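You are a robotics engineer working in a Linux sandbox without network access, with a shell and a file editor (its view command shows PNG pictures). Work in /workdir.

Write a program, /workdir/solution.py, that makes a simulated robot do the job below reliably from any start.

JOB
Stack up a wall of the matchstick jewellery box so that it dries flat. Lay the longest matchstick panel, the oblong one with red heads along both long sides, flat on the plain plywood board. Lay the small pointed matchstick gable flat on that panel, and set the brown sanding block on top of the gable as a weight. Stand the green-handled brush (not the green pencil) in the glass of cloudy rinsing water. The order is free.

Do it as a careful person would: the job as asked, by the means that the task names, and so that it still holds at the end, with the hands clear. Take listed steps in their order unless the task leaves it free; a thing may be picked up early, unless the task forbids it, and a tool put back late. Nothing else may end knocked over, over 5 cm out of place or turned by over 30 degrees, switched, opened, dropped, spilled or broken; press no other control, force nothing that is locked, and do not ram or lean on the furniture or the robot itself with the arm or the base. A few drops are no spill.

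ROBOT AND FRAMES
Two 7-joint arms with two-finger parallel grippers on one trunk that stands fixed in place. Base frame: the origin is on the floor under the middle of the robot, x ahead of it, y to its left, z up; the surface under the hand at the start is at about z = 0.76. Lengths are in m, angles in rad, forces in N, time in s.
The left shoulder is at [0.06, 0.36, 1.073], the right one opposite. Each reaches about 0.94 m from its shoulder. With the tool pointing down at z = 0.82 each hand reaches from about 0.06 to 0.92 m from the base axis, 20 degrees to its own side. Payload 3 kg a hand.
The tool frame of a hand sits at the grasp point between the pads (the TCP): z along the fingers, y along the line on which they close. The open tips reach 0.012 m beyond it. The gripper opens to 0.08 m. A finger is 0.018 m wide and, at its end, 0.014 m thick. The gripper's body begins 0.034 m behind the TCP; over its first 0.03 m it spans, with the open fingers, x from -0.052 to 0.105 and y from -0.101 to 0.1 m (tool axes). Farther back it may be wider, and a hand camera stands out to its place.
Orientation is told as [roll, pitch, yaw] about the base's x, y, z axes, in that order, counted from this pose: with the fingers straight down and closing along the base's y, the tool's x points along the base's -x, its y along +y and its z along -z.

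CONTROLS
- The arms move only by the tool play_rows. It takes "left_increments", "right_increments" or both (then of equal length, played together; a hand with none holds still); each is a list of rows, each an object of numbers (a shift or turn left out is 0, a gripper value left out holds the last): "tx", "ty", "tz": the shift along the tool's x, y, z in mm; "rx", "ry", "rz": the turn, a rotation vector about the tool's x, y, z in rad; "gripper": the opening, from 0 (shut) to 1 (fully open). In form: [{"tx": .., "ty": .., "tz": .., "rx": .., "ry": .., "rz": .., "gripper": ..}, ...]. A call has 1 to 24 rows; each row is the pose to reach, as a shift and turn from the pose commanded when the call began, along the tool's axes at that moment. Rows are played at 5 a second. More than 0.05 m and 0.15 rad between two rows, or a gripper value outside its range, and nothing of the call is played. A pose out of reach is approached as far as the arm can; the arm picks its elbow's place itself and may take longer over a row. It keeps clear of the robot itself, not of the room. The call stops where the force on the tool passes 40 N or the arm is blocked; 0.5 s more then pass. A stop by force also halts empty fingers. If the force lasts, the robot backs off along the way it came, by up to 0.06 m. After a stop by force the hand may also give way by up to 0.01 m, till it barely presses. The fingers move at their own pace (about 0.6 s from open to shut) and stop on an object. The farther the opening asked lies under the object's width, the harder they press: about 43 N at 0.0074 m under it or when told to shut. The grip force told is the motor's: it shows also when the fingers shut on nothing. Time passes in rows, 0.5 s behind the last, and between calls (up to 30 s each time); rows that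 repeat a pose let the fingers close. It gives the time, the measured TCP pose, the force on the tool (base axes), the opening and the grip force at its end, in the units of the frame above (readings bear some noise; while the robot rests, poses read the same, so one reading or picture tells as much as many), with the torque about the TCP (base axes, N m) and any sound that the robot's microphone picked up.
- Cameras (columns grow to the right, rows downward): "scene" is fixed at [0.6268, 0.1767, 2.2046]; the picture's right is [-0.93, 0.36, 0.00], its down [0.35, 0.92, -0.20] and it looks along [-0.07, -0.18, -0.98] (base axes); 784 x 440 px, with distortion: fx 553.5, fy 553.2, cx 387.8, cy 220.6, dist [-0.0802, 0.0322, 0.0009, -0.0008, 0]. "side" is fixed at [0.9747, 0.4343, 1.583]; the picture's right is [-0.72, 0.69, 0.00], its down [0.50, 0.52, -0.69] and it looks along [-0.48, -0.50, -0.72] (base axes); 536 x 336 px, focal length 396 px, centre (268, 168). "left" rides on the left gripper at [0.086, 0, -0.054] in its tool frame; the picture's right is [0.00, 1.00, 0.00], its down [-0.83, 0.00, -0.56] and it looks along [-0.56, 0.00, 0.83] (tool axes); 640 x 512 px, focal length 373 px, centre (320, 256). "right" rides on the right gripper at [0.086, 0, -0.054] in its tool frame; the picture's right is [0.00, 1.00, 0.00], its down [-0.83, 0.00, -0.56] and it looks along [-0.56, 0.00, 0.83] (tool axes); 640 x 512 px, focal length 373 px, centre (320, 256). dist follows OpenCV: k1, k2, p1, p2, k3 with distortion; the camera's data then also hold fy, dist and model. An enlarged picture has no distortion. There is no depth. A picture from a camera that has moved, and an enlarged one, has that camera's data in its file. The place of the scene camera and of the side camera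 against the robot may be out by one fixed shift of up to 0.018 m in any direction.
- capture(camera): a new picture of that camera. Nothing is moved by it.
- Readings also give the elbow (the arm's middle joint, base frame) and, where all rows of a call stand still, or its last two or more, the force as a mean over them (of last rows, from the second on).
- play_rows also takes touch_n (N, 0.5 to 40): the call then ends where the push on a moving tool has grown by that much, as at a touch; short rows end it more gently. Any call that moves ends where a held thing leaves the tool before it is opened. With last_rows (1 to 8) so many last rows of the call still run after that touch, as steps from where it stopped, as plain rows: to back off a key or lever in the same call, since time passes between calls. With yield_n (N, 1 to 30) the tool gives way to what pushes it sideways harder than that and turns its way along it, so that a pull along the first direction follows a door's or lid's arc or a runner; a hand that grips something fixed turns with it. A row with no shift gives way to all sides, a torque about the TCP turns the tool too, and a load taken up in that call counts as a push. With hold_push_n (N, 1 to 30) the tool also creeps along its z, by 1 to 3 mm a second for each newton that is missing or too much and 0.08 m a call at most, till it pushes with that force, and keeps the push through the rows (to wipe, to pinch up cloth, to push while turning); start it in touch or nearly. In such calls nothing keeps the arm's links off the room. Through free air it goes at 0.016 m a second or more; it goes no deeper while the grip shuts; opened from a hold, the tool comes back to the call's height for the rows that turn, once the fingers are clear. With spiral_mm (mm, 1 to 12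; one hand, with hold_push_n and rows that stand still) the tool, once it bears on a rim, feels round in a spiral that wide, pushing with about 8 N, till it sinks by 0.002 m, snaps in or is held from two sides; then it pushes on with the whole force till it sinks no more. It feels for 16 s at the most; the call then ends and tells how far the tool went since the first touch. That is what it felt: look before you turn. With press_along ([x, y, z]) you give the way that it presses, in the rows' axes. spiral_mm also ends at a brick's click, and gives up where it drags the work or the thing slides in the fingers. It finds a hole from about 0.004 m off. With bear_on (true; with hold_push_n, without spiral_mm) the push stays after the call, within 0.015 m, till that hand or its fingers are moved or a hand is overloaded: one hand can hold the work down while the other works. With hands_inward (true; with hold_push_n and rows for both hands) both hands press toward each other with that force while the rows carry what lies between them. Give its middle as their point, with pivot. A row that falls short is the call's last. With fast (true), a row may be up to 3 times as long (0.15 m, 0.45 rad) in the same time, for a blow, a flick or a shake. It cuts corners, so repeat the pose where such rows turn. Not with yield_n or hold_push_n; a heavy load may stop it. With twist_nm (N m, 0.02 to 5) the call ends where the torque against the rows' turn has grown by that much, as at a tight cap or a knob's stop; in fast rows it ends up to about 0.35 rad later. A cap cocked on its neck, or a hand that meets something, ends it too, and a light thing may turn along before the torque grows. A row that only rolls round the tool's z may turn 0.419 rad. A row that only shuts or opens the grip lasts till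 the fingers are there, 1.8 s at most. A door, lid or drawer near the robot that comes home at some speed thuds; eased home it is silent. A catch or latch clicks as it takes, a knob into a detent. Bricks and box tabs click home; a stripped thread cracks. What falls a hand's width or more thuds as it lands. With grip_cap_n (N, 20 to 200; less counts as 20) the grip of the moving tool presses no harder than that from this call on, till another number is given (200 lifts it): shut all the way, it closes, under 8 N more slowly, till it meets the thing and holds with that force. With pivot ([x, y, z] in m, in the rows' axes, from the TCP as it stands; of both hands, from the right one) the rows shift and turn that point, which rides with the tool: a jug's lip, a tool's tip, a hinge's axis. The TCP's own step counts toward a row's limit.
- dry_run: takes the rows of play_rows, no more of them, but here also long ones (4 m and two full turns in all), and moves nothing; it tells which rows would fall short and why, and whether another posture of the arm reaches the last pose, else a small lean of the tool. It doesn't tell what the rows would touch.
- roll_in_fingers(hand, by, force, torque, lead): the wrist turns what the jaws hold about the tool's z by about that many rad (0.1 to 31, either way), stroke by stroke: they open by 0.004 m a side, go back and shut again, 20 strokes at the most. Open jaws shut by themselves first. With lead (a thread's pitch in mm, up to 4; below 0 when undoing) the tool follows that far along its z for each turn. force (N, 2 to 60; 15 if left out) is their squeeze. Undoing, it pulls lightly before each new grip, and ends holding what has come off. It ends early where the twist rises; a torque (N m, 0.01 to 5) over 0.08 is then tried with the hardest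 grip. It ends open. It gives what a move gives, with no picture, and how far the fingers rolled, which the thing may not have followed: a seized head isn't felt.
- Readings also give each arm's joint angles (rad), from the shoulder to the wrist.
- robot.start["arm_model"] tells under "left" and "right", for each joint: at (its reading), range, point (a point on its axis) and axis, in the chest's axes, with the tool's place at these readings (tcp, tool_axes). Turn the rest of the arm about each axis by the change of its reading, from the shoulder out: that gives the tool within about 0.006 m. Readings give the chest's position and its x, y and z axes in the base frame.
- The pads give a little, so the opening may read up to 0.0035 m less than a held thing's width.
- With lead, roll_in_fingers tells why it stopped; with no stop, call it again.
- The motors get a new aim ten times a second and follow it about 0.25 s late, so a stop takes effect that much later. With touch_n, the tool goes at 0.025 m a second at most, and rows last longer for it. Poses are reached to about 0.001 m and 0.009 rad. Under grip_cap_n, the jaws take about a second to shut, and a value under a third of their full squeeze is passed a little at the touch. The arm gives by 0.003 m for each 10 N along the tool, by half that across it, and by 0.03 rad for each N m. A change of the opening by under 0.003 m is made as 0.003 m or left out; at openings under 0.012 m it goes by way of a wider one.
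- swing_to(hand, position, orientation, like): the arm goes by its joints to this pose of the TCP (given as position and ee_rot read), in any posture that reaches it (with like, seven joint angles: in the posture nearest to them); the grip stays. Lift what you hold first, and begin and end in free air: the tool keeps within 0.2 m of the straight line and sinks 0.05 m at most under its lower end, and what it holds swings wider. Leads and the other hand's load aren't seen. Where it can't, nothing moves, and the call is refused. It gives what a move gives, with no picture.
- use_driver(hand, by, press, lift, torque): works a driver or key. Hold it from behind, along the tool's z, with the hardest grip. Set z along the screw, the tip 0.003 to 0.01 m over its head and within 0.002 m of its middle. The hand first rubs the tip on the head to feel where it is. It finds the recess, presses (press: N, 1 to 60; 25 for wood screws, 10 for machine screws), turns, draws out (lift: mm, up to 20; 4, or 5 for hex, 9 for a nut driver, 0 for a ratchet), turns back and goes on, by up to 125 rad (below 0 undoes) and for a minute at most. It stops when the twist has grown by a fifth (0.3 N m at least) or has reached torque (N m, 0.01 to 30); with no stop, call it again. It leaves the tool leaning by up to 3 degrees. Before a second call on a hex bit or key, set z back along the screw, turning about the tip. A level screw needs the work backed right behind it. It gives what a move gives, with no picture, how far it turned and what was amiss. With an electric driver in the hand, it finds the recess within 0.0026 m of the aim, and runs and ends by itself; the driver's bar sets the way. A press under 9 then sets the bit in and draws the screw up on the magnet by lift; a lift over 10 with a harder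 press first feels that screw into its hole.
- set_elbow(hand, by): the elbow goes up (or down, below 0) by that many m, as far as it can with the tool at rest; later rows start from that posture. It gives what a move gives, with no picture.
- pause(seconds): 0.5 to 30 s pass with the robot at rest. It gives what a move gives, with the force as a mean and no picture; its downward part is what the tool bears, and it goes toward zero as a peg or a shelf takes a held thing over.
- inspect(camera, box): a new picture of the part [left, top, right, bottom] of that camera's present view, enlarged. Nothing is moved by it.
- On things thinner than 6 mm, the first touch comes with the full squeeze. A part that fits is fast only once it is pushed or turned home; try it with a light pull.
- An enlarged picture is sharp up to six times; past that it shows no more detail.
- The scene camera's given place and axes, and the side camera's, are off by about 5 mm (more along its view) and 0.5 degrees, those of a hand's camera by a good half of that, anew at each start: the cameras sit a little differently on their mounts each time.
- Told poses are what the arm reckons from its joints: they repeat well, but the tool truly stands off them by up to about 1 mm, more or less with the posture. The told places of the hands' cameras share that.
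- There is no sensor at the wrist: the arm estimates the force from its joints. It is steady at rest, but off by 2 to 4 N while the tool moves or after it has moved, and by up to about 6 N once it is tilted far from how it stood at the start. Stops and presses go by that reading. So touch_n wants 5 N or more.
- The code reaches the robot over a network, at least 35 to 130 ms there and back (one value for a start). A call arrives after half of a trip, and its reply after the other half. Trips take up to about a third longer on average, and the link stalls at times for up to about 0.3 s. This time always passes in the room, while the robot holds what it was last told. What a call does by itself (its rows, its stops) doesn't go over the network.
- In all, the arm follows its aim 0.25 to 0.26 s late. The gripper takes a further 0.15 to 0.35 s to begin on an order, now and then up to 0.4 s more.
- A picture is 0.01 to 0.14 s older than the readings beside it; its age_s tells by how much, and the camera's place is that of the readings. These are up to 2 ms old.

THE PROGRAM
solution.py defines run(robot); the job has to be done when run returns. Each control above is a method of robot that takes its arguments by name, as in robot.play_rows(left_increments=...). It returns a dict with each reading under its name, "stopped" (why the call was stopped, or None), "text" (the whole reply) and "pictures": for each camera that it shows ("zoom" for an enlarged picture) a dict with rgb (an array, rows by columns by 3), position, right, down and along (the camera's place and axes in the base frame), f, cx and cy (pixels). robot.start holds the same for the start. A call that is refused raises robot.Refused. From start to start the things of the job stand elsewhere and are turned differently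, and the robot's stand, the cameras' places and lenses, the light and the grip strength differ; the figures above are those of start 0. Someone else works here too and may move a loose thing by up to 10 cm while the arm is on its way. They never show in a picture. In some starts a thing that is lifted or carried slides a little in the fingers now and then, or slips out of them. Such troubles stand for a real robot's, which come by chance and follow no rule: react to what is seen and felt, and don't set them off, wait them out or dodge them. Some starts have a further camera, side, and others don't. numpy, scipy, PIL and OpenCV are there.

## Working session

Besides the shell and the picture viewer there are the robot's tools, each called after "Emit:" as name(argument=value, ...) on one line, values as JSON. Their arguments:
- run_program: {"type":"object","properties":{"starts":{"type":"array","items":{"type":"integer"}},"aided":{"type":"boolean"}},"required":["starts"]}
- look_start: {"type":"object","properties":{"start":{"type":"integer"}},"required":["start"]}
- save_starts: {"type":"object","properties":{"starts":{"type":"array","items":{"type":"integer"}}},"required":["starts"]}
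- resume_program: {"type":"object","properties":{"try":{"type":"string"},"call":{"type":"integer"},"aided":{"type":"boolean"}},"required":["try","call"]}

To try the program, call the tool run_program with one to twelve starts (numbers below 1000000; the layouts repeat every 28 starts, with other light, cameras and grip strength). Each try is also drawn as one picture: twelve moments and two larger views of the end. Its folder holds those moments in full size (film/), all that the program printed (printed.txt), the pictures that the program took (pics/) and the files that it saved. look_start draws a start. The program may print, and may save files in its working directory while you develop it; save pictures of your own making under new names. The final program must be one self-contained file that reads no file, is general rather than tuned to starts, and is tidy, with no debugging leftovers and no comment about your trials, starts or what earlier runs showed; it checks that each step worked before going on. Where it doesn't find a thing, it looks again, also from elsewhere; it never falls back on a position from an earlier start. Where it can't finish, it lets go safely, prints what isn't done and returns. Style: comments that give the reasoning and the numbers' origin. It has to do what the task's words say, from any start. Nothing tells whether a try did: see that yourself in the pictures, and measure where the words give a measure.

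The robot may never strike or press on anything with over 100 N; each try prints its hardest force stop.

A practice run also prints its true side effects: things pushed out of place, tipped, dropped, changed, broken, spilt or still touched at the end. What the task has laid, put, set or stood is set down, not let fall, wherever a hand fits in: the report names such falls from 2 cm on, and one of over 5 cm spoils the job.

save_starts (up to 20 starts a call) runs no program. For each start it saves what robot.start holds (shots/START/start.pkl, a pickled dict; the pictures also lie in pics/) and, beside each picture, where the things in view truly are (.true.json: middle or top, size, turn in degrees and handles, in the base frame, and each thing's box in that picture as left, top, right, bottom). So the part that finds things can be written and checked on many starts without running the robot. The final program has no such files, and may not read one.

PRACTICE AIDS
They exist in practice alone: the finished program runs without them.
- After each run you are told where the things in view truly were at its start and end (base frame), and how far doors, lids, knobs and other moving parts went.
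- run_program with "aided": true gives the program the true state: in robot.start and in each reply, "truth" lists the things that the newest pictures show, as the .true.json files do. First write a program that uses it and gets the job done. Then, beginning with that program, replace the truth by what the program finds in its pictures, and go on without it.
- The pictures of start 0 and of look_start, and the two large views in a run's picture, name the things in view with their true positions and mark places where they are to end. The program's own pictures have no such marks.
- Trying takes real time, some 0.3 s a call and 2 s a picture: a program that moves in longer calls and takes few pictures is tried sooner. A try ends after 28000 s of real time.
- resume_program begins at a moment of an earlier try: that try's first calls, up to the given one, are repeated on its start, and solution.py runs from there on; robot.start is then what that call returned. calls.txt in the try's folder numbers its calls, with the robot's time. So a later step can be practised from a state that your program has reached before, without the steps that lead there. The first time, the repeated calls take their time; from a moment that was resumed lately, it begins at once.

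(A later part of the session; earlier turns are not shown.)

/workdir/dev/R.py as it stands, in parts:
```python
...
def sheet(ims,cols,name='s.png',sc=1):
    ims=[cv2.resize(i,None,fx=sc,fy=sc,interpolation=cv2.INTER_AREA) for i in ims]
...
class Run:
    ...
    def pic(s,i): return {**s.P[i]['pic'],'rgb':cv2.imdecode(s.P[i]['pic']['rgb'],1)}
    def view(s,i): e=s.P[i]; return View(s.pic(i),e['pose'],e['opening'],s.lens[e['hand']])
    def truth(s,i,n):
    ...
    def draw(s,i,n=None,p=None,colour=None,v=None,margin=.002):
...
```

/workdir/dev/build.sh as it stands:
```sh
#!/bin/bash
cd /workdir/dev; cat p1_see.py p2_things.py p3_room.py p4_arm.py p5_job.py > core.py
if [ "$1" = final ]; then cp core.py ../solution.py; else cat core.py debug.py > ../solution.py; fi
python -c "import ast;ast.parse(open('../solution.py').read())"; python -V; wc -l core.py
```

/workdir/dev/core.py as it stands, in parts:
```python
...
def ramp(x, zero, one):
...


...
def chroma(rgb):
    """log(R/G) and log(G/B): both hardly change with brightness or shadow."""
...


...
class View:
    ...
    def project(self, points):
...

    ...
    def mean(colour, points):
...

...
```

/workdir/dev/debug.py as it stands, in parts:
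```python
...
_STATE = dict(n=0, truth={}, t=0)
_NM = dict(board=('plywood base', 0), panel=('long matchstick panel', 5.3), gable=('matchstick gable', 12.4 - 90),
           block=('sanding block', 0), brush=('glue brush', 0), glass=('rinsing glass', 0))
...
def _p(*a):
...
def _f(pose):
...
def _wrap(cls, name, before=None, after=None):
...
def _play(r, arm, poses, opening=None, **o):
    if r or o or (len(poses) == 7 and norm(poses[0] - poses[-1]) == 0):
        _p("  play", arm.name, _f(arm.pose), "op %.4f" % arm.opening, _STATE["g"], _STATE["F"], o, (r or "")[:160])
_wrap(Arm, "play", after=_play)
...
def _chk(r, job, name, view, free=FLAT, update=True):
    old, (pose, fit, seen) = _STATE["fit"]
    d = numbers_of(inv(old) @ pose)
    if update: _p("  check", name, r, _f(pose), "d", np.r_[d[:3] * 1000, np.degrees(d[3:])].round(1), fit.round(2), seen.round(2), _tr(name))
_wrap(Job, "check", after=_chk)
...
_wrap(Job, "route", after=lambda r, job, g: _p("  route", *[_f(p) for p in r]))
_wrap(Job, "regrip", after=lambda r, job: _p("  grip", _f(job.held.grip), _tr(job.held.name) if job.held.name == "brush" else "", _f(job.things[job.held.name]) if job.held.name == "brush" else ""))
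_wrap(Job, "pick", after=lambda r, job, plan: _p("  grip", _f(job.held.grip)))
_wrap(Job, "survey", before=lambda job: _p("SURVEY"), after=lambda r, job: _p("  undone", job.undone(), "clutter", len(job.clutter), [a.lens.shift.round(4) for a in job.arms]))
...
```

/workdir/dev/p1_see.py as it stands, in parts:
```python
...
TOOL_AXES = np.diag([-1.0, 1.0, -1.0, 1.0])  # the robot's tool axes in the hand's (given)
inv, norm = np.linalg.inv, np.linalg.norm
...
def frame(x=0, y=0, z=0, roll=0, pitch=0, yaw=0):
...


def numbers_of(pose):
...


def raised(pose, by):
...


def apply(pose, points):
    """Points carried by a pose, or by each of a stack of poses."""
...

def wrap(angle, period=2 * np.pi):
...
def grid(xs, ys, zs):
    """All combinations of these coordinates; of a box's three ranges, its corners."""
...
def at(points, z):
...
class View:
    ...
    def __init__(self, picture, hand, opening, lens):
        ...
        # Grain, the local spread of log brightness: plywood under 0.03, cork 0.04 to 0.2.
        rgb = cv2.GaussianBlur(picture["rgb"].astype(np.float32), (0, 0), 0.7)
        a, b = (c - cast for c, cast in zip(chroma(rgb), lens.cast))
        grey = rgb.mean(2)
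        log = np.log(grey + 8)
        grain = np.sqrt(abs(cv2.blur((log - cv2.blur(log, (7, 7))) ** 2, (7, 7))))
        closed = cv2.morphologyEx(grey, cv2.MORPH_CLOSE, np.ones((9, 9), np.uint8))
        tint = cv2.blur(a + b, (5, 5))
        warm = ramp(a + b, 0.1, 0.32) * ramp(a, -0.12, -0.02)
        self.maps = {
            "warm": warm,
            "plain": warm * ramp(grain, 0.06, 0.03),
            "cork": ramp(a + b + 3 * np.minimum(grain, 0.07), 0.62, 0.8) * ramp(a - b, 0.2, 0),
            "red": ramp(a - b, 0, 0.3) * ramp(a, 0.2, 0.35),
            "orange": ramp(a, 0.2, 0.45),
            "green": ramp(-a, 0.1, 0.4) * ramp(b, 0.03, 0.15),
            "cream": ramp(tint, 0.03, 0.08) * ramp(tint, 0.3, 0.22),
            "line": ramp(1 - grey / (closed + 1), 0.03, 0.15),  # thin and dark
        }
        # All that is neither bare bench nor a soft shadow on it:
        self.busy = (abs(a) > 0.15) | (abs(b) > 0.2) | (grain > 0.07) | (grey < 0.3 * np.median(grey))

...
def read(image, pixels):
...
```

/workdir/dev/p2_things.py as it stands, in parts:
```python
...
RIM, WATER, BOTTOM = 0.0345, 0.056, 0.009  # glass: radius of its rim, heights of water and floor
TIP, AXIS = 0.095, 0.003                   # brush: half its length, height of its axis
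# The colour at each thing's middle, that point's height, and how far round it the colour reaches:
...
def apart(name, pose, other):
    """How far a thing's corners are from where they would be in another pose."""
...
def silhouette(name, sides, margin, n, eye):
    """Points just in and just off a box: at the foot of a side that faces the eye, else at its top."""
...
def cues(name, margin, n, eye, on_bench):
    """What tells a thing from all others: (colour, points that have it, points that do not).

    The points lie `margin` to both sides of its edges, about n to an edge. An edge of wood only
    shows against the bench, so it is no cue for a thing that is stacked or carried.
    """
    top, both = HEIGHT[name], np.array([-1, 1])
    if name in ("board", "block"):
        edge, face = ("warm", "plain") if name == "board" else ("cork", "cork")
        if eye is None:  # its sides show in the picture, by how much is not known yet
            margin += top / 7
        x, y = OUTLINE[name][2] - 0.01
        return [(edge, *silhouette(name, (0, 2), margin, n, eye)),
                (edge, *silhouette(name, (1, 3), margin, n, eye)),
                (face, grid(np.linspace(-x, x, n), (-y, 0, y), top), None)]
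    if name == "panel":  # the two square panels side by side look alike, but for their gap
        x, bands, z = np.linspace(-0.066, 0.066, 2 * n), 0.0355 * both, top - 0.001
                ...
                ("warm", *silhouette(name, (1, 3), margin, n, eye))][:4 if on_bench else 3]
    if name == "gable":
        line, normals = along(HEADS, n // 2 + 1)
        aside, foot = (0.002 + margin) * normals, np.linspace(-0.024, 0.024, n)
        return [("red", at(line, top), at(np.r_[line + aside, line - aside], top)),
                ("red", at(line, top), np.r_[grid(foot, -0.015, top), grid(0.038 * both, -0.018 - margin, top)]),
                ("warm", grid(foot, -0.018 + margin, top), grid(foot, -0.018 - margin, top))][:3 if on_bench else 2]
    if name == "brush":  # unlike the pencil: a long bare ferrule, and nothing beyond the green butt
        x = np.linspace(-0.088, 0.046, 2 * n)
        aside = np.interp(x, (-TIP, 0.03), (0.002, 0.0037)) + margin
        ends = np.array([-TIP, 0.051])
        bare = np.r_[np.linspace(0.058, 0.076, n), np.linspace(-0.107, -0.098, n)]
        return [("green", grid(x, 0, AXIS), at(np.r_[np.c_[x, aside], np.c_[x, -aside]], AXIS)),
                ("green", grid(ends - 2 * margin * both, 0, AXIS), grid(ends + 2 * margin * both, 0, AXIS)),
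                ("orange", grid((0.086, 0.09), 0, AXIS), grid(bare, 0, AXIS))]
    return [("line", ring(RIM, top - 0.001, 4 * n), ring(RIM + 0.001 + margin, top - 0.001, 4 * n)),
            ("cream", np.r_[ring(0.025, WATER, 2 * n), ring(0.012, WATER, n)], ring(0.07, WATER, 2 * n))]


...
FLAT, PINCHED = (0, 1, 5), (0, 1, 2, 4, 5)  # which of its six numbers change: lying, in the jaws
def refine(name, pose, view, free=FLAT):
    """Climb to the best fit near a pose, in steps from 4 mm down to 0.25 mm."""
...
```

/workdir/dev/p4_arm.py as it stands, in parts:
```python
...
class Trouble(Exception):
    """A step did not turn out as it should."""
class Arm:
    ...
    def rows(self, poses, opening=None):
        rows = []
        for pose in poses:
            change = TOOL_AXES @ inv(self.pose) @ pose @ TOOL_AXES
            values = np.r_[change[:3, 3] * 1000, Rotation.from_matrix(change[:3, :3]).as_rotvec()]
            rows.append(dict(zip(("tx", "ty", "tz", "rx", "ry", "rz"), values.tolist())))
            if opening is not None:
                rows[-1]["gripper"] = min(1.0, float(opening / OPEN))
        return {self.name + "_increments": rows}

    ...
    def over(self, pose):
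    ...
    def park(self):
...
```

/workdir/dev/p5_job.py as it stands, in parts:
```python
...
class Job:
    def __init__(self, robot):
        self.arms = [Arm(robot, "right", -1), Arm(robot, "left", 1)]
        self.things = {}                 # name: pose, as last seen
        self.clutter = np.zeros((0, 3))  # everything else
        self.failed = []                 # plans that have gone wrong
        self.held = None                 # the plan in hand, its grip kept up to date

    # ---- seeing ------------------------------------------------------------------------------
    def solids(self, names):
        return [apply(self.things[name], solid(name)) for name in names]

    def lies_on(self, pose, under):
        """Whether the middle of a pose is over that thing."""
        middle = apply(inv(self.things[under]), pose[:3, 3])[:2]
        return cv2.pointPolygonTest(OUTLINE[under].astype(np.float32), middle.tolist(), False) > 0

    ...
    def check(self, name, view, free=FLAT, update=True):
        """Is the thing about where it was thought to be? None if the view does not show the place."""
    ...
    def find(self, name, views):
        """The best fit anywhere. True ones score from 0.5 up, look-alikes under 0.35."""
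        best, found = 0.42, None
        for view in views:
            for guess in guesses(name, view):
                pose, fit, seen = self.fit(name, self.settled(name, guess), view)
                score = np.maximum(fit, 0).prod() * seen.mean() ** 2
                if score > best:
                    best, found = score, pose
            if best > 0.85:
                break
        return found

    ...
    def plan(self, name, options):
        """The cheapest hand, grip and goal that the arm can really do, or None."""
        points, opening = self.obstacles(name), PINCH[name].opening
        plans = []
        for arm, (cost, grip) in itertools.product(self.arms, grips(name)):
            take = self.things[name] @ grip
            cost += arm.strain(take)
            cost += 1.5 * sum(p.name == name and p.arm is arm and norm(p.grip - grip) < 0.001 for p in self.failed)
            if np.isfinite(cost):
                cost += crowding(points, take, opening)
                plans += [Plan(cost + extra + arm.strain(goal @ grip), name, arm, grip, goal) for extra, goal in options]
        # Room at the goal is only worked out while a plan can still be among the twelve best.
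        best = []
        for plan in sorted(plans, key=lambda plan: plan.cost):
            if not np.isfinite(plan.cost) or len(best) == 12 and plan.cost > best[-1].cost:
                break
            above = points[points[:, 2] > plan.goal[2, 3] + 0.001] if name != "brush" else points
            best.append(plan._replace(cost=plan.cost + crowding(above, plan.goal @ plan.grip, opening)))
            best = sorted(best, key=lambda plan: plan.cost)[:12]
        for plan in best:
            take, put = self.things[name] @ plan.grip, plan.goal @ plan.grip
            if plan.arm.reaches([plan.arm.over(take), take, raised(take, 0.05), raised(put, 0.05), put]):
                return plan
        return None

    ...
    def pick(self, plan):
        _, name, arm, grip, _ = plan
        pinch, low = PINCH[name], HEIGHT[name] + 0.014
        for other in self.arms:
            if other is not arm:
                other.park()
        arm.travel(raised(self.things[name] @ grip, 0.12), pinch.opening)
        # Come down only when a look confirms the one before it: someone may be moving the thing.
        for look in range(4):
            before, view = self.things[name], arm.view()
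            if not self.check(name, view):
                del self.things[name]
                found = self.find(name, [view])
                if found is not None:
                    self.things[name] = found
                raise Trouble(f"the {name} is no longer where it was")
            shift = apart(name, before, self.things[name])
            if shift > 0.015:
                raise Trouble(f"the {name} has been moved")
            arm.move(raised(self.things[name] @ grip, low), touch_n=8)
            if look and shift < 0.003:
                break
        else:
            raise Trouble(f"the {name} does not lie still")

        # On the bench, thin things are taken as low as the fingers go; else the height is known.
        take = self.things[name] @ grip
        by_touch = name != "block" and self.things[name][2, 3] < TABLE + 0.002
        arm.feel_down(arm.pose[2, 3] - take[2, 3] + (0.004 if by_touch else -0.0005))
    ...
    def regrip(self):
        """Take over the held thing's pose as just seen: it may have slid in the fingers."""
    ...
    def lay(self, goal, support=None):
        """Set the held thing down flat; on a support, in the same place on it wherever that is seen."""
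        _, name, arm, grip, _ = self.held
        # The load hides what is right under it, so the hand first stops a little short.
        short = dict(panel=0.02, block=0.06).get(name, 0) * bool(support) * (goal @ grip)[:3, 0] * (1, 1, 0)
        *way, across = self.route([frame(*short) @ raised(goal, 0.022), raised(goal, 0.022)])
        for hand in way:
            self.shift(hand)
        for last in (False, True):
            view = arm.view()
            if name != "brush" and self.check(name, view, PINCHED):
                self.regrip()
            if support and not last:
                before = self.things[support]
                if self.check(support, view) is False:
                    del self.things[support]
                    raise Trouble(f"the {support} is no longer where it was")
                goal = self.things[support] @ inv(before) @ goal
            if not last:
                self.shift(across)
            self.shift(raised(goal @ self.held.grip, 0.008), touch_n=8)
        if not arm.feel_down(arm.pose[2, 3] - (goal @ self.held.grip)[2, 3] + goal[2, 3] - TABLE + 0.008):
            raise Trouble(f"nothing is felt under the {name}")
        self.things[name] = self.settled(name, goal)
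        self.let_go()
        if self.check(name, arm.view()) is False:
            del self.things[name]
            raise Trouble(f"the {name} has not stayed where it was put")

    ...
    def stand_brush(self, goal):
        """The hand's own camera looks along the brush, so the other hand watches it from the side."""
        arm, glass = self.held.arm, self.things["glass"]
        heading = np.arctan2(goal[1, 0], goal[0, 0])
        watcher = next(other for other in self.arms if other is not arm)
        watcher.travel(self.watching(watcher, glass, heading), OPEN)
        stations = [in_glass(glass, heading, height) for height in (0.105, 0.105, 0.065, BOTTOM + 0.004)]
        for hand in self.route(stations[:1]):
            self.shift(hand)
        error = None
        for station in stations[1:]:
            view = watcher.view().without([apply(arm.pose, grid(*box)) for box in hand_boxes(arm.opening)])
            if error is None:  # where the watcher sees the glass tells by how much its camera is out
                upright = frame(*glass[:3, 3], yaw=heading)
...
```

```bash
cd /workdir/dev; cat t7.py; python t7.py 49 51 69 73; time python t6.py
```

```text
from R import *
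import t6
def speck(rgb):
    log=np.log(cv2.GaussianBlur(rgb.astype(np.float32),(0,0),.7).mean(2)+8); out=[]
    for s in (0.7,2.0):
        g=cv2.GaussianBlur(log,(0,0),s); gy,gx=np.gradient(g)
        xx,xy,yy=(cv2.GaussianBlur(m,(0,0),1.5+1.5*s) for m in (gx*gx,gx*gy,gy*gy))
        d=np.hypot(xx-yy,2*xy); lo=np.sqrt(np.maximum((xx+yy-d)/2,0))*np.hypot(s,1.2); iso=1-d/(xx+yy+1e-9)
        out.append((lo,iso))
    return out
r=Run('006*');ims=[]
def crop(im,v,p,h=64):
    u=v.project(p[:3,3]).astype(int); return cv2.resize(cv2.copyMakeBorder(im,200,200,200,200,0)[u[1]+200-h*4//5:u[1]+200+h*4//5,u[0]+200-h:u[0]+200+h],(640,512),interpolation=cv2.INTER_CUBIC)
import sys
for i in map(int,sys.argv[1:]):
    rgb=r.pic(i)['rgb'];o=speck(rgb)
    row=[rgb]+[(np.dstack([ramp(lo,0,.05),ramp(iso,0,1),lo*0])*255).astype(np.uint8) for lo,iso in o]
    if i>65: row=[crop(x,r.view(i),r.P[i]['things']['block'],120) for x in row]
    ims+=row
sheet(ims,6,sc=.42)
board [1.0, 1.0, 1.0, 1.0, 1.0, 1.0, 1.0, 1.0, 1.0, 1.0, 1.0, 1.0]
  false
   (0.23, 3, 4, array([0.75, 0.5 , 0.74]), array([1. , 0.5, 1. ]), array([ 0.47, -0.01]))
   (0.23, 13, 2, array([0.89, 1.  , 0.32]), array([0.52, 1.  , 0.95]), array([0.76, 0.05]))
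   (0.23, 26, 4, array([0.76, 1.  , 0.31]), array([1., 1., 1.]), array([0.67, 0.17]))
panel [1.0, 0.99, 0.96, 0.8, 0.97, 0.99, 0.99, 0.93, 0.98, 0.92, 0.96, 0.98]
  false
   (0.48, 9, 4, array([0.99, 1.  , 1.  , 1.  ]), array([0.5 , 0.5 , 0.44, 0.5 ]), array([0.76, 0.72]))
   (0.48, 21, 4, array([1.  , 0.99, 1.  , 1.  ]), array([0.5 , 0.5 , 0.44, 0.5 ]), array([0.76, 0.73]))
   (0.41, 6, 4, array([0.89, 1.  , 0.79, 1.  ]), array([0.56, 0.5 , 0.79, 0.5 ]), array([0.81, 0.73]))
gable [0.85, 0.69, 0.87, 0.83, 0.81, 0.69, 0.68, 0.64, 0.81, 0.53, 0.78, 0.84]
  false
   (0.13, 1, 1, array([0.49, 0.66, 1.  ]), array([0.75, 0.3 , 0.12]), array([0.62, 0.1 ]))
   (0.11, 21, 4, array([0.46, 0.5 , 0.66]), array([1.  , 0.79, 0.38]), array([0.78, 0.12]))
   (0.09, 21, 2, array([0.58, 0.61, 0.45]), array([0.8 , 0.5 , 0.38]), array([0.8 , 0.09]))
block [1.0, 1.0, 1.0, 1.0, 0.96, 1.0, 1.0, 1.0, 0.99, 0.98, 0.99, 1.0]
  false
   (0.37, 2, 1, array([0.89, 0.5 , 1.  ]), array([1. , 0.5, 1. ]), array([0.47, 0.01]))
   (0.34, 26, 3, array([1.  , 0.51, 0.97]), array([0.5 , 0.86, 0.67]), array([0.84, 0.61]))
   (0.31, 7, 3, array([1.  , 0.47, 0.95]), array([0.5 , 0.88, 0.67]), array([0.85, 0.51]))
glass [0.82, 0.78, 0.78, 0.88, 0.81, 0.48, 0.87, 0.5, 0.95, 0.69, 0.97, 0.91]
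  false
   (0.34, 3, 1, array([0.65, 0.52]), array([1., 1.]), array([ 0.82, -0.26]))
   (0.2, 1, 5, array([0.34, 0.59]), array([1., 1.]), array([ 0.4 , -0.07]))
   (0.09, 3, 5, array([0.11, 0.87]), array([1.  , 0.94]), array([ 0.46, -0.17]))
brush [1.0, 0.66, 0.99, 0.99, 0.97, 0.99, 0.98, 0.99, 0.97, 1.0, 0.97, 1.0]
  false
   (0.23, 7, 2, array([0.77, 0.42, 0.72]), array([1., 1., 1.]), array([ 0.83, -0.19]))
   (0.22, 2, 2, array([0.81, 0.6 , 0.83]), array([0.5 , 0.56, 0.56]), array([ 0.88, -0.19]))
   (0.2, 13, 2, array([0.67, 0.77, 0.77]), array([0.5, 0.5, 0.5]), array([ 0.88, -0.19]))
panel 6 med [-0.4  1.2 -0. ] sd [0.7 1.  0.6] fit/seen min [0.98 0.84 0.99 0.99 1.   1.   1.   1.  ]
panel 7 med [-0.1  1.3 -0.1] sd [0.5 0.9 0.4] fit/seen min [1.   0.5  0.98 0.93 0.72 1.   0.5  1.  ]
block 8 med [-0.1  0.9 -0.1] sd [0.6 0.5 0.4] fit/seen min [0.94 0.99 0.89 1.   1.   1.  ]
block 9 med [0.7 1.1 0.2] sd [0.5 0.2 0.4] fit/seen min [0.88 0.98 0.78 1.   1.   1.  ]
gable 11 med [ 1.6 -0.1 -0.2] sd [0.7 0.8 0.6] fit/seen min [0.94 0.98 0.54 1.   1.   1.  ]
gable 12 med [ 1.4 -0.  -0.2] sd [2.4 1.9 0.6] fit/seen min [0.39 0.4  0.   0.74 0.6  0.62]
brush 13 med [ 2.9  0.4 -0.2] sd [0.5 0.9 0.4] fit/seen min [0.78 0.8  0.8  0.94 0.5  0.5 ]
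real	1m38.681s
user	1m35.482s
sys	0m3.243s
```

View /workdir/dev/s.png

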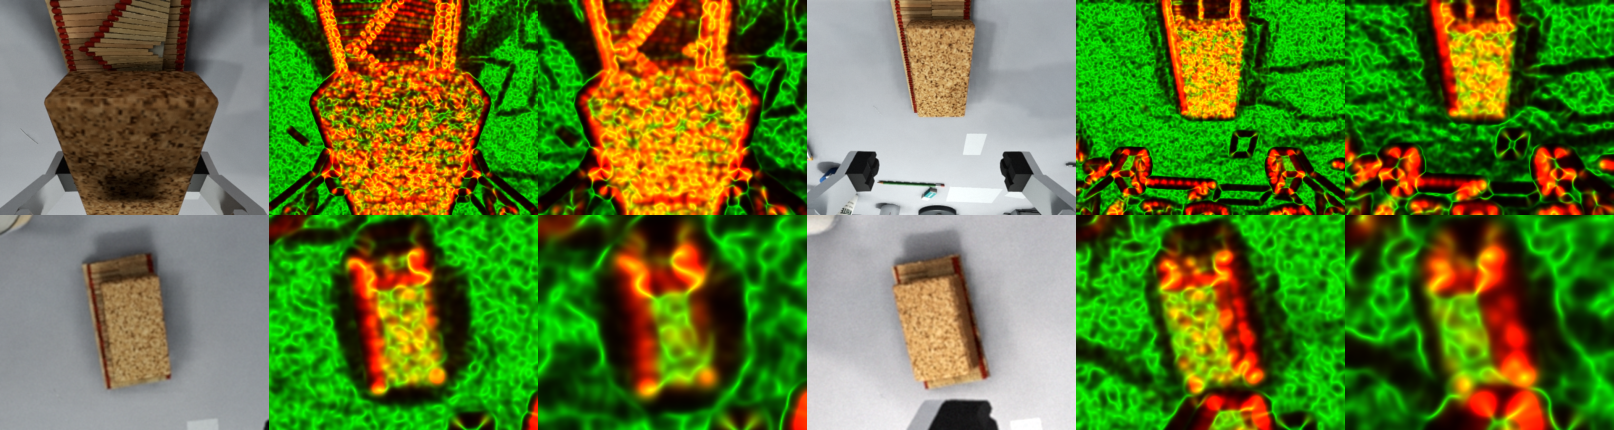

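```bash
cd /workdir/dev; cat > t8.py <<'EOF'
from R import *
import sys
def speck(rgb,w=2.0):
    log=np.log(cv2.GaussianBlur(rgb.astype(np.float32),(0,0),.7).mean(2)+8)
    # least of the four directional roughnesses
    out=[]
    for k in (np.array([[1,-2,1]]),np.array([[1],[-2],[1]]),np.diag([1,-2,1]),np.diag([1,-2,1])[::-1]):
        out.append(cv2.blur(abs(cv2.filter2D(log,-1,k.astype(np.float32))),(7,7)))
    return np.min(out,0)
def mineig(rgb):
    log=np.log(cv2.GaussianBlur(rgb.astype(np.float32),(0,0),.7).mean(2)+8)
    e=cv2.cornerEigenValsAndVecs(log,7,3)
    return np.sqrt(np.maximum(e[...,1],0)), e[...,1]/(e[...,0]+1e-9)
r=Run('006*');ims=[]
def crop(im,v,p,h=64):
    u=v.project(p[:3,3]).astype(int); return cv2.resize(cv2.copyMakeBorder(im,200,200,200,200,0)[u[1]+200-h*4//5:u[1]+200+h*4//5,u[0]+200-h:u[0]+200+h],(640,512),interpolation=cv2.INTER_CUBIC)
g=lambda m:np.dstack([(np.clip(m,0,1)*255).astype(np.uint8)]*3)
for i in map(int,sys.argv[1:]):
    rgb=r.pic(i)['rgb'];v=r.view(i)
    lo,ratio=mineig(rgb)
    sm=cv2.GaussianBlur(rgb.astype(np.float32),(0,0),1.5); a,b=chroma(sm)
    row=[rgb,g(v.maps['cork']),g(ramp(ratio,0,.5)*v.maps['warm']),g(ramp(a,0.1,.5)),g(ramp(b,0.2,.7))]
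    if i>65: row=[crop(x,r.view(i),r.P[i]['things']['block'],120) for x in row]
    ims+=row
sheet(ims,5,sc=.5)
EOF
python t8.py 50 51 69 73
```

```text
(no output)
```

View /workdir/dev/s.png

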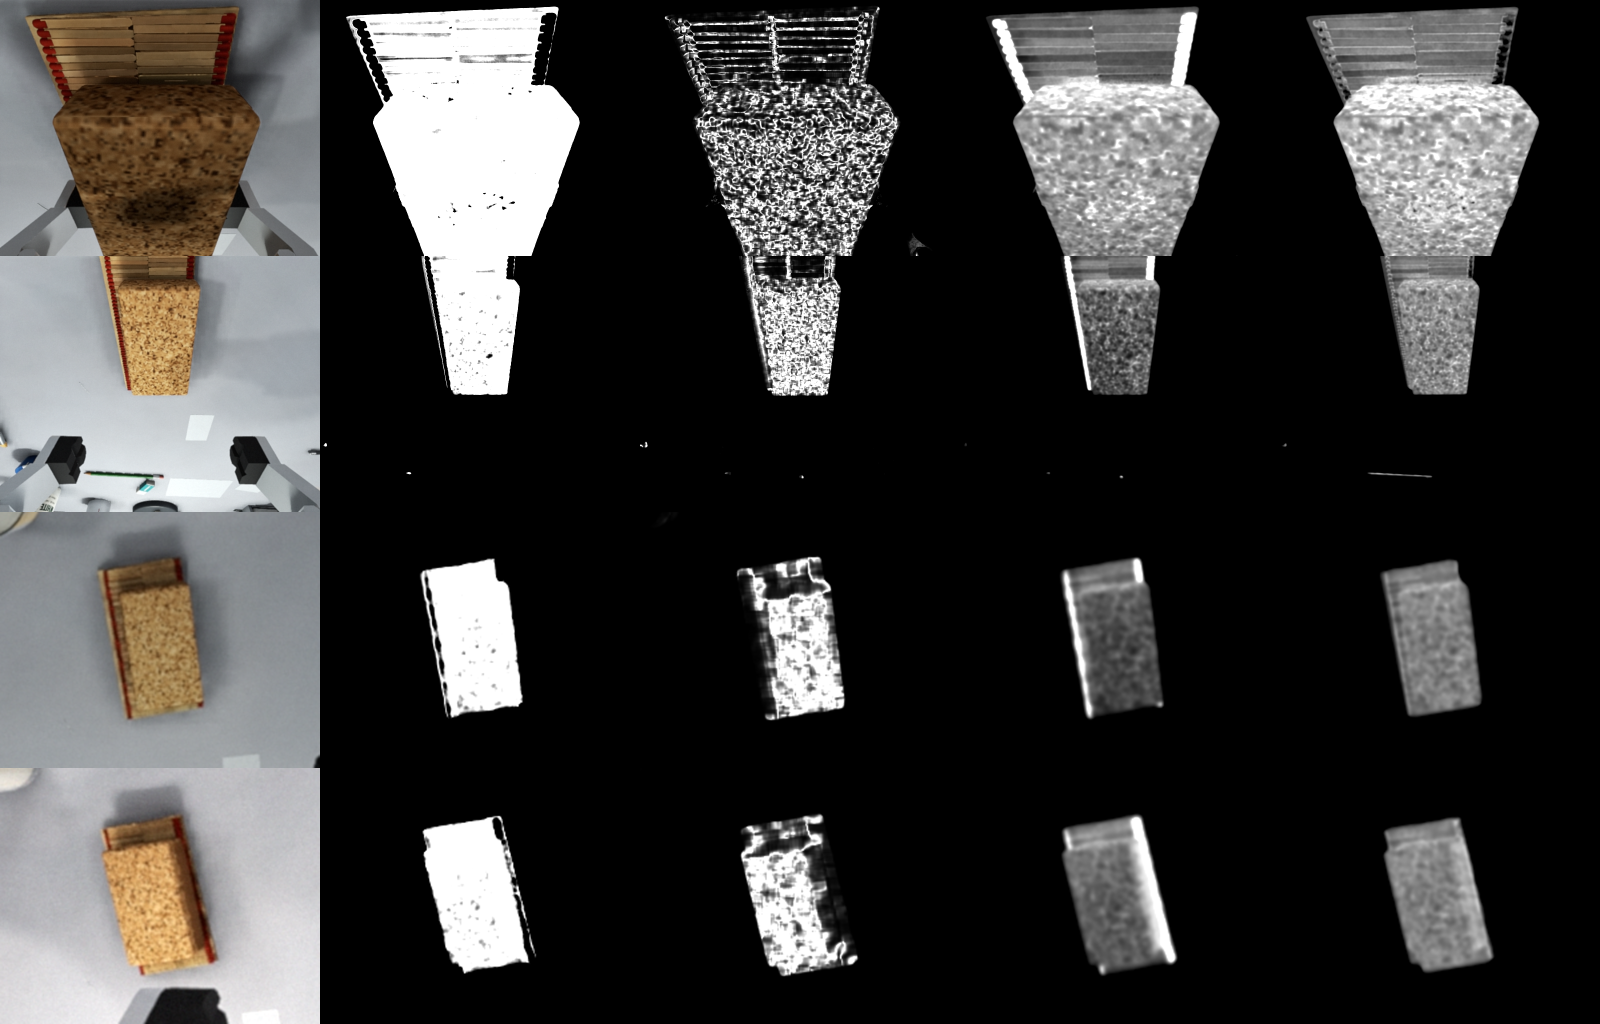

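```bash
cd /workdir/dev; python - <<'EOF'
import re
def sub(f,a,b):
    s=open(f).read(); assert s.count(a)==1,(f,a,s.count(a)); open(f,'w').write(s.replace(a,b))
sub('p1_see.py','''        warm = ramp(a + b, 0.1, 0.32) * ramp(a, -0.12, -0.02)
''','''        warm = ramp(a + b, 0.1, 0.32) * ramp(a, -0.12, -0.02)
        cork = ramp(a + b + 3 * np.minimum(grain, 0.07), 0.62, 0.8) * ramp(a - b, 0.2, 0)
        # Matchsticks in shade have cork's colour, but their grain runs one way only: the weaker
        # direction has under a tenth of the stronger one's energy, in cork about half.
        stronger, weaker = cv2.split(cv2.cornerEigenValsAndVecs(log, 7, 3))[:2]
''')
sub('p1_see.py','''            "cork": ramp(a + b + 3 * np.minimum(grain, 0.07), 0.62, 0.8) * ramp(a - b, 0.2, 0),
''','''            "cork": cork,
            "speckled": cork * ramp(cv2.blur(weaker / (stronger + 1e-9), (5, 5)), 0.1, 0.22),
''')
sub('p2_things.py','''    if name in ("board", "block"):
        edge, face''','''    if name == "block" and not on_bench:  # seen at a slant its sides look streaky, so its top tells
        return [("speckled", at(silhouette(name, sides, margin + 0.002, n, eye)[0][:, :2], top),
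                 silhouette(name, sides, margin, n, eye)[1]) for sides in ((0, 2), (1, 3))]
    if name in ("board", "block"):
        edge, face''')
sub('p2_things.py','''        x = np.linspace(-0.088, 0.046, 2 * n)
        aside = np.interp(x, (-TIP, 0.03), (0.002, 0.0037)) + margin
        ends = np.array([-TIP, 0.051])
        bare = np.r_[np.linspace(0.058, 0.076, n), np.linspace(-0.107, -0.098, n)]
        return [("green", grid(x, 0, AXIS), at(np.r_[np.c_[x, aside], np.c_[x, -aside]], AXIS)),
                ("green", grid(ends - 2 * margin * both, 0, AXIS), grid(ends + 2 * margin * both, 0, AXIS)),
                ("orange", grid((0.086, 0.09), 0, AXIS), grid(bare, 0, AXIS))]''','''        x = np.linspace(-0.088, 0.048, 2 * n)
        radius = np.interp(x, (-TIP, 0.02), (0.002, 0.0042))
        flanks = [at(np.r_[np.c_[x, y], np.c_[x, -y]], AXIS) for y in (np.maximum(radius - margin, 0), radius + margin)]
        ends = [np.r_[grid(-TIP + by, 0, AXIS), grid(0.0545 - by, 0.002 * both, AXIS + 0.003)] for by in (2 * margin, -2 * margin)]
        bare = np.r_[np.linspace(0.06, 0.076, n), np.linspace(-0.107, -0.098, n)]
        return [("green", *flanks), ("green", *ends), ("orange", grid((0.087, 0.091), 0, AXIS), grid(bare, 0, AXIS))]''')
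sub('p2_things.py','TIP, AXIS = 0.095, 0.003  ','TIP, AXIS = 0.095, 0.0035 ')
sub('p4_arm.py','''        rows = []
        for pose in poses:
            change = TOOL_AXES @ inv(self.pose) @ pose @ TOOL_AXES
            values = np.r_[change[:3, 3] * 1000, Rotation.from_matrix(change[:3, :3]).as_rotvec()]
''','''        rows, last = [], np.zeros(3)
        for pose in poses:
            change = TOOL_AXES @ inv(self.pose) @ pose @ TOOL_AXES
            turn = Rotation.from_matrix(change[:3, :3]).as_rotvec()
            # Past half a turn, the rotation vector has to go on growing and not flip over.
            last = min(turn, turn * (1 - 2 * np.pi / (norm(turn) + 1e-9)), key=lambda t: norm(t - last))
            values = np.r_[change[:3, 3] * 1000, last]
''')
sub('p5_job.py','''            take, put = self.things[name] @ plan.grip, plan.goal @ plan.grip
''','''            self.other(plan.arm).park()
            take, put = self.things[name] @ plan.grip, plan.goal @ plan.grip
''')
sub('p5_job.py','''        for other in self.arms:
            if other is not arm:
                other.park()
''','''        self.other(arm).park()
''')
sub('p5_job.py','''        watcher = next(other for other in self.arms if other is not arm)
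''','''        watcher = self.other(arm)
''')
sub('p5_job.py','''    # ---- seeing ---''','''    def other(self, arm):
        return self.arms[arm is self.arms[0]]

    # ---- seeing ---''')
sub('p5_job.py','''        """The best fit anywhere. True ones score from 0.5 up, look-alikes under 0.35."""
        best, found = 0.42, None''','''        """The best fit anywhere. True ones score from 0.5 up, look-alikes under 0.35.

        From afar the gable's thin rows of heads blur, and both figures are halved.
        """
        best, found = 0.2 if name == "gable" else 0.4, None''')
sub('p5_job.py','''            shift = apart(name, before, self.things[name])
            if shift > 0.015:
                raise Trouble(f"the {name} has been moved")
''','''            if apart(name, before, self.things[name]) > 0.015:
                raise Trouble(f"the {name} has been moved")
''')
sub('p5_job.py','''            if look and shift < 0.003:''','''            if look and norm(((self.things[name] - before) @ grip)[:3, 3]) < 0.003:''')
sub('p5_job.py','''            if name != "brush" and self.check(name, view, PINCHED):
                self.regrip()
''','''            if name != "brush":
                self.check(name, view, PINCHED, update=False)
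''')
sub('debug.py','''    if update: _p("  check"''','''    if update or free == PINCHED: _p("  check"''')
sub('debug.py','''_wrap(Job, "regrip"''','''def _held(job):
    t = _STATE["truth"].get(_NM[job.held.name][0])
    if not t: return ""
    m = apply(inv(job.held.arm.pose), t["centre"]) * 1000
    return "HELD %s mid %s yaw %.0f tilt %s op %.4f" % (job.held.name, m.round(0), np.degrees(wrap(np.radians(t["yaw"] + _NM[job.held.name][1]) - numbers_of(job.held.arm.pose)[5], np.pi)), t.get("tilt"), job.held.arm.opening)
def _vw(r, arm):
    job = _STATE["job"]
    if job.held: _p("  ", _held(job))
_wrap(Arm, "view", after=_vw)
_wrap(Job, "regrip"''')
sub('debug.py','''_p("  grip", _f(job.held.grip)))''','''_p("  grip", _f(job.held.grip), _held(job)))''')
sub('debug.py','''    if r or o or (len(poses) == 7 and norm(poses[0] - poses[-1]) == 0):
        _p("  play", arm.name, _f(arm.pose), "op %.4f" % arm.opening, _STATE["g"], _STATE["F"], o, (r or "")[:160])''','''    if r or o.get("grip_cap_n") or (len(poses) == 7 and norm(poses[0] - poses[-1]) == 0):
        _p("  play", arm.name, _f(arm.pose), "op %.4f" % arm.opening, _STATE["g"], _STATE["F"], o, (r or "")[:20] if "as much as was asked" in (r or "") else r)''')
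EOF
./build.sh; cat > t9.py <<'EOF'
from R import *
r=Run('006*')
for i in (28,29,30,52,53,54,55,56,57,58,59,60):
    v=r.view(i); tm=r.truth(i,'brush'); out=[]
    for d in ((.003,.002,.02),(-.004,-.002,-.03)):
        p,fit,seen=refine('brush',tm@frame(d[0],d[1],yaw=d[2]),v); n=numbers_of(inv(tm)@p); out+=[(n[:2]*1e3).round(1),np.degrees(n[5]).round(1)]
    print(i,*out,fit.round(2),seen.round(2))
for i in (51,68,69,72,73):
    v=r.view(i); tm=raised(r.truth(51,'block'),.012); out=[]
    for d in ((.005,.003,.02),(-.006,-.002,-.03)):
        p,fit,seen=refine('block',tm@frame(d[0],d[1],yaw=d[2]),v); n=numbers_of(inv(tm)@p); out+=[(n[:2]*1e3).round(1),np.degrees(n[5]).round(1)]
    print(i,*out,fit.round(2),seen.round(2))
for i in (49,50):
    v=r.view(i); tm=r.P[i]['things']['block']; out=[]
    for d in ((.005,.003,.02),(-.006,-.002,-.03)):
        p,fit,seen=refine('block',tm@frame(d[0],d[1],yaw=d[2]),v,PINCHED); n=numbers_of(inv(tm)@p); out+=[(n[:3]*1e3).round(1),np.degrees(n[4:]).round(1)]
    print(i,*out,fit.round(2),seen.round(2))
EOF
python t9.py
```

```text
Python 3.13.15
1063 core.py
28 [-0.9 -0.1] -0.5 [-0.8 -0.1] -0.5 [1. 1. 1.] [1. 1. 1.]
29 [-1.1 -0.1] -0.5 [-1.1 -0.2] -0.5 [1. 1. 0.] [1.  1.  0.5]
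30 [-0.9  0.1] -0.5 [-0.9  0.1] -0.5 [1. 1. 0.] [1.  1.  0.5]
52 [ 0.1 -0.6] -0.5 [ 0.2 -0.4] -0.4 [1. 1. 1.] [1. 1. 1.]
53 [-1.2  0.2] -0.4 [-1.4  0.1] -0.5 [1. 1. 0.] [1. 1. 0.]
54 [-1.2  0.2] -0.5 [-1.1  0.1] -0.5 [1. 1. 0.] [1. 1. 0.]
55 [-1.1 -0.1] -0.5 [-0.9 -0.1] -0.5 [1. 1. 0.] [1. 1. 0.]
56 [-0.6 -0.1] -0.7 [-0.7 -0.1] -0.7 [1.   1.   0.98] [1. 1. 1.]
57 [ 0.9 -0.9] -1.6 [ 0.8 -0.9] -1.6 [1.   0.73 0.92] [1. 1. 1.]
58 [ 1.6 -0.7] -1.4 [ 1.5 -0.7] -1.4 [1.   0.78 0.84] [1. 1. 1.]
59 [ 1.9 -0.7] -1.6 [ 3.1 -0.1] 0.7 [1.   0.86 1.  ] [1. 1. 1.]
60 [-0.7 -0.1] -0.5 [-0.7 -0.1] -0.5 [0.93 1.   0.  ] [0.41 0.33 0.  ]
51 [0.3 0.9] 0.1 [0.3 0.8] 0.1 [0.86 0.98] [1. 1.]
68 [-2.4 -0.1] -0.9 [-2.4 -0.1] -0.7 [0.71 0.62] [1. 1.]
69 [-3.5  2.3] -1.2 [-3.6  2.2] -1.2 [0.86 0.83] [1. 1.]
72 [-1.4 -1.9] -0.2 [-1.5 -2. ] -0.4 [0.96 0.5 ] [1. 1.]
73 [-5.8 -2.8] -0.4 [-4. -2.] 0.4 [0.99 0.73] [1.  0.6]
49 [-10.4   0.1  -1.1] [0.3 0.1] [-6.2 -0.1 -0.5] [0.3 0.1] [0.74 0.46] [0.5 0.5]
50 [ 4.7 -0.5 -2.2] [-4.2  1.1] [-2.7 -3.6 -8. ] [ 3.1 -4.6] [0.39 0.28] [0.44 1.  ]
```

```bash
cd /workdir/dev; cat > t10.py <<'EOF'
from R import *
r=Run('006*');ims=[]
for i in (29,57):
    v=r.view(i); tm=r.truth(i,'brush'); p,fit,seen=refine('brush',tm,v)
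    ims+=[r.draw(i,'brush',p,margin=.001),r.draw(i,'brush',p,'green',margin=.001),r.draw(i,'brush',p,'orange',margin=.004)]
sheet(ims,3,sc=.8)
EOF
python t10.py
```

```text
(no output)
```

View /workdir/dev/s.png

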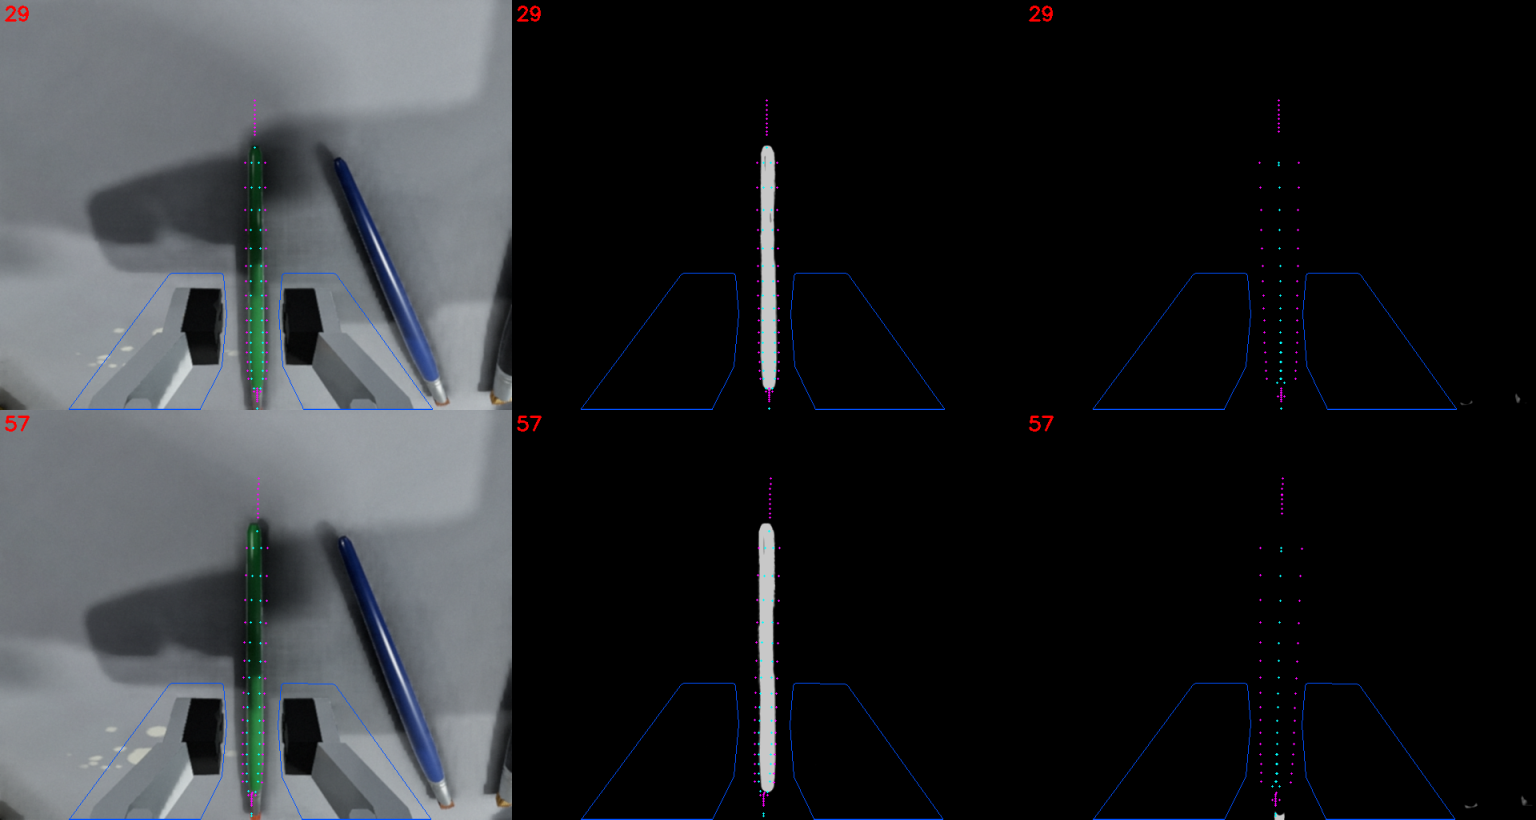

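```bash
cd /workdir/dev; python - <<'EOF'
def sub(f,a,b):
    s=open(f).read(); assert s.count(a)==1,(f,a,s.count(a)); open(f,'w').write(s.replace(a,b))
sub('p2_things.py','''        return [("green", *flanks), ("green", *ends), ("orange", grid((0.087, 0.091), 0, AXIS), grid(bare, 0, AXIS))]''',
'''        bristles = ("orange", grid((0.087, 0.091), 0, AXIS), grid(bare, 0, AXIS))
        low = eye is not None and eye[2] < 0.12  # then the ferrule hides the bristles
        return [("green", *flanks), ("green", *ends), bristles][:2 if low else 3]''')
EOF
./build.sh; python t9.py | head -12
```

```text
Python 3.13.15
1065 core.py
28 [-0.9 -0.1] -0.5 [-0.8 -0.1] -0.5 [1. 1. 1.] [1. 1. 1.]
29 [-1.1 -0.1] -0.5 [-1.1 -0.2] -0.5 [1. 1.] [1. 1.]
30 [-0.9  0.1] -0.5 [-0.9  0.1] -0.5 [1. 1.] [1. 1.]
52 [ 0.1 -0.6] -0.5 [ 0.2 -0.4] -0.4 [1. 1. 1.] [1. 1. 1.]
53 [-1.2  0.2] -0.4 [-1.4  0.1] -0.5 [1. 1.] [1. 1.]
54 [-1.2  0.2] -0.5 [-1.1  0.1] -0.5 [1. 1.] [1. 1.]
55 [-1.1 -0.1] -0.5 [-0.9 -0.1] -0.5 [1. 1.] [1. 1.]
56 [-0.6 -0.1] -0.7 [-0.7 -0.1] -0.7 [1.   1.   0.98] [1. 1. 1.]
57 [-0.9  0.1] -0.5 [-0.9 -0.2] -0.5 [1. 1.] [1. 1.]
58 [-0.6  0.2] -0.5 [-0.6  0.1] -0.5 [1. 1.] [1. 1.]
59 [-0.7 -0.1] -0.5 [-0.7 -0.1] -0.5 [1. 1.] [1. 1.]
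60 [-0.7 -0.1] -0.5 [-0.7 -0.1] -0.5 [0.93 1.  ] [0.41 0.33]
```

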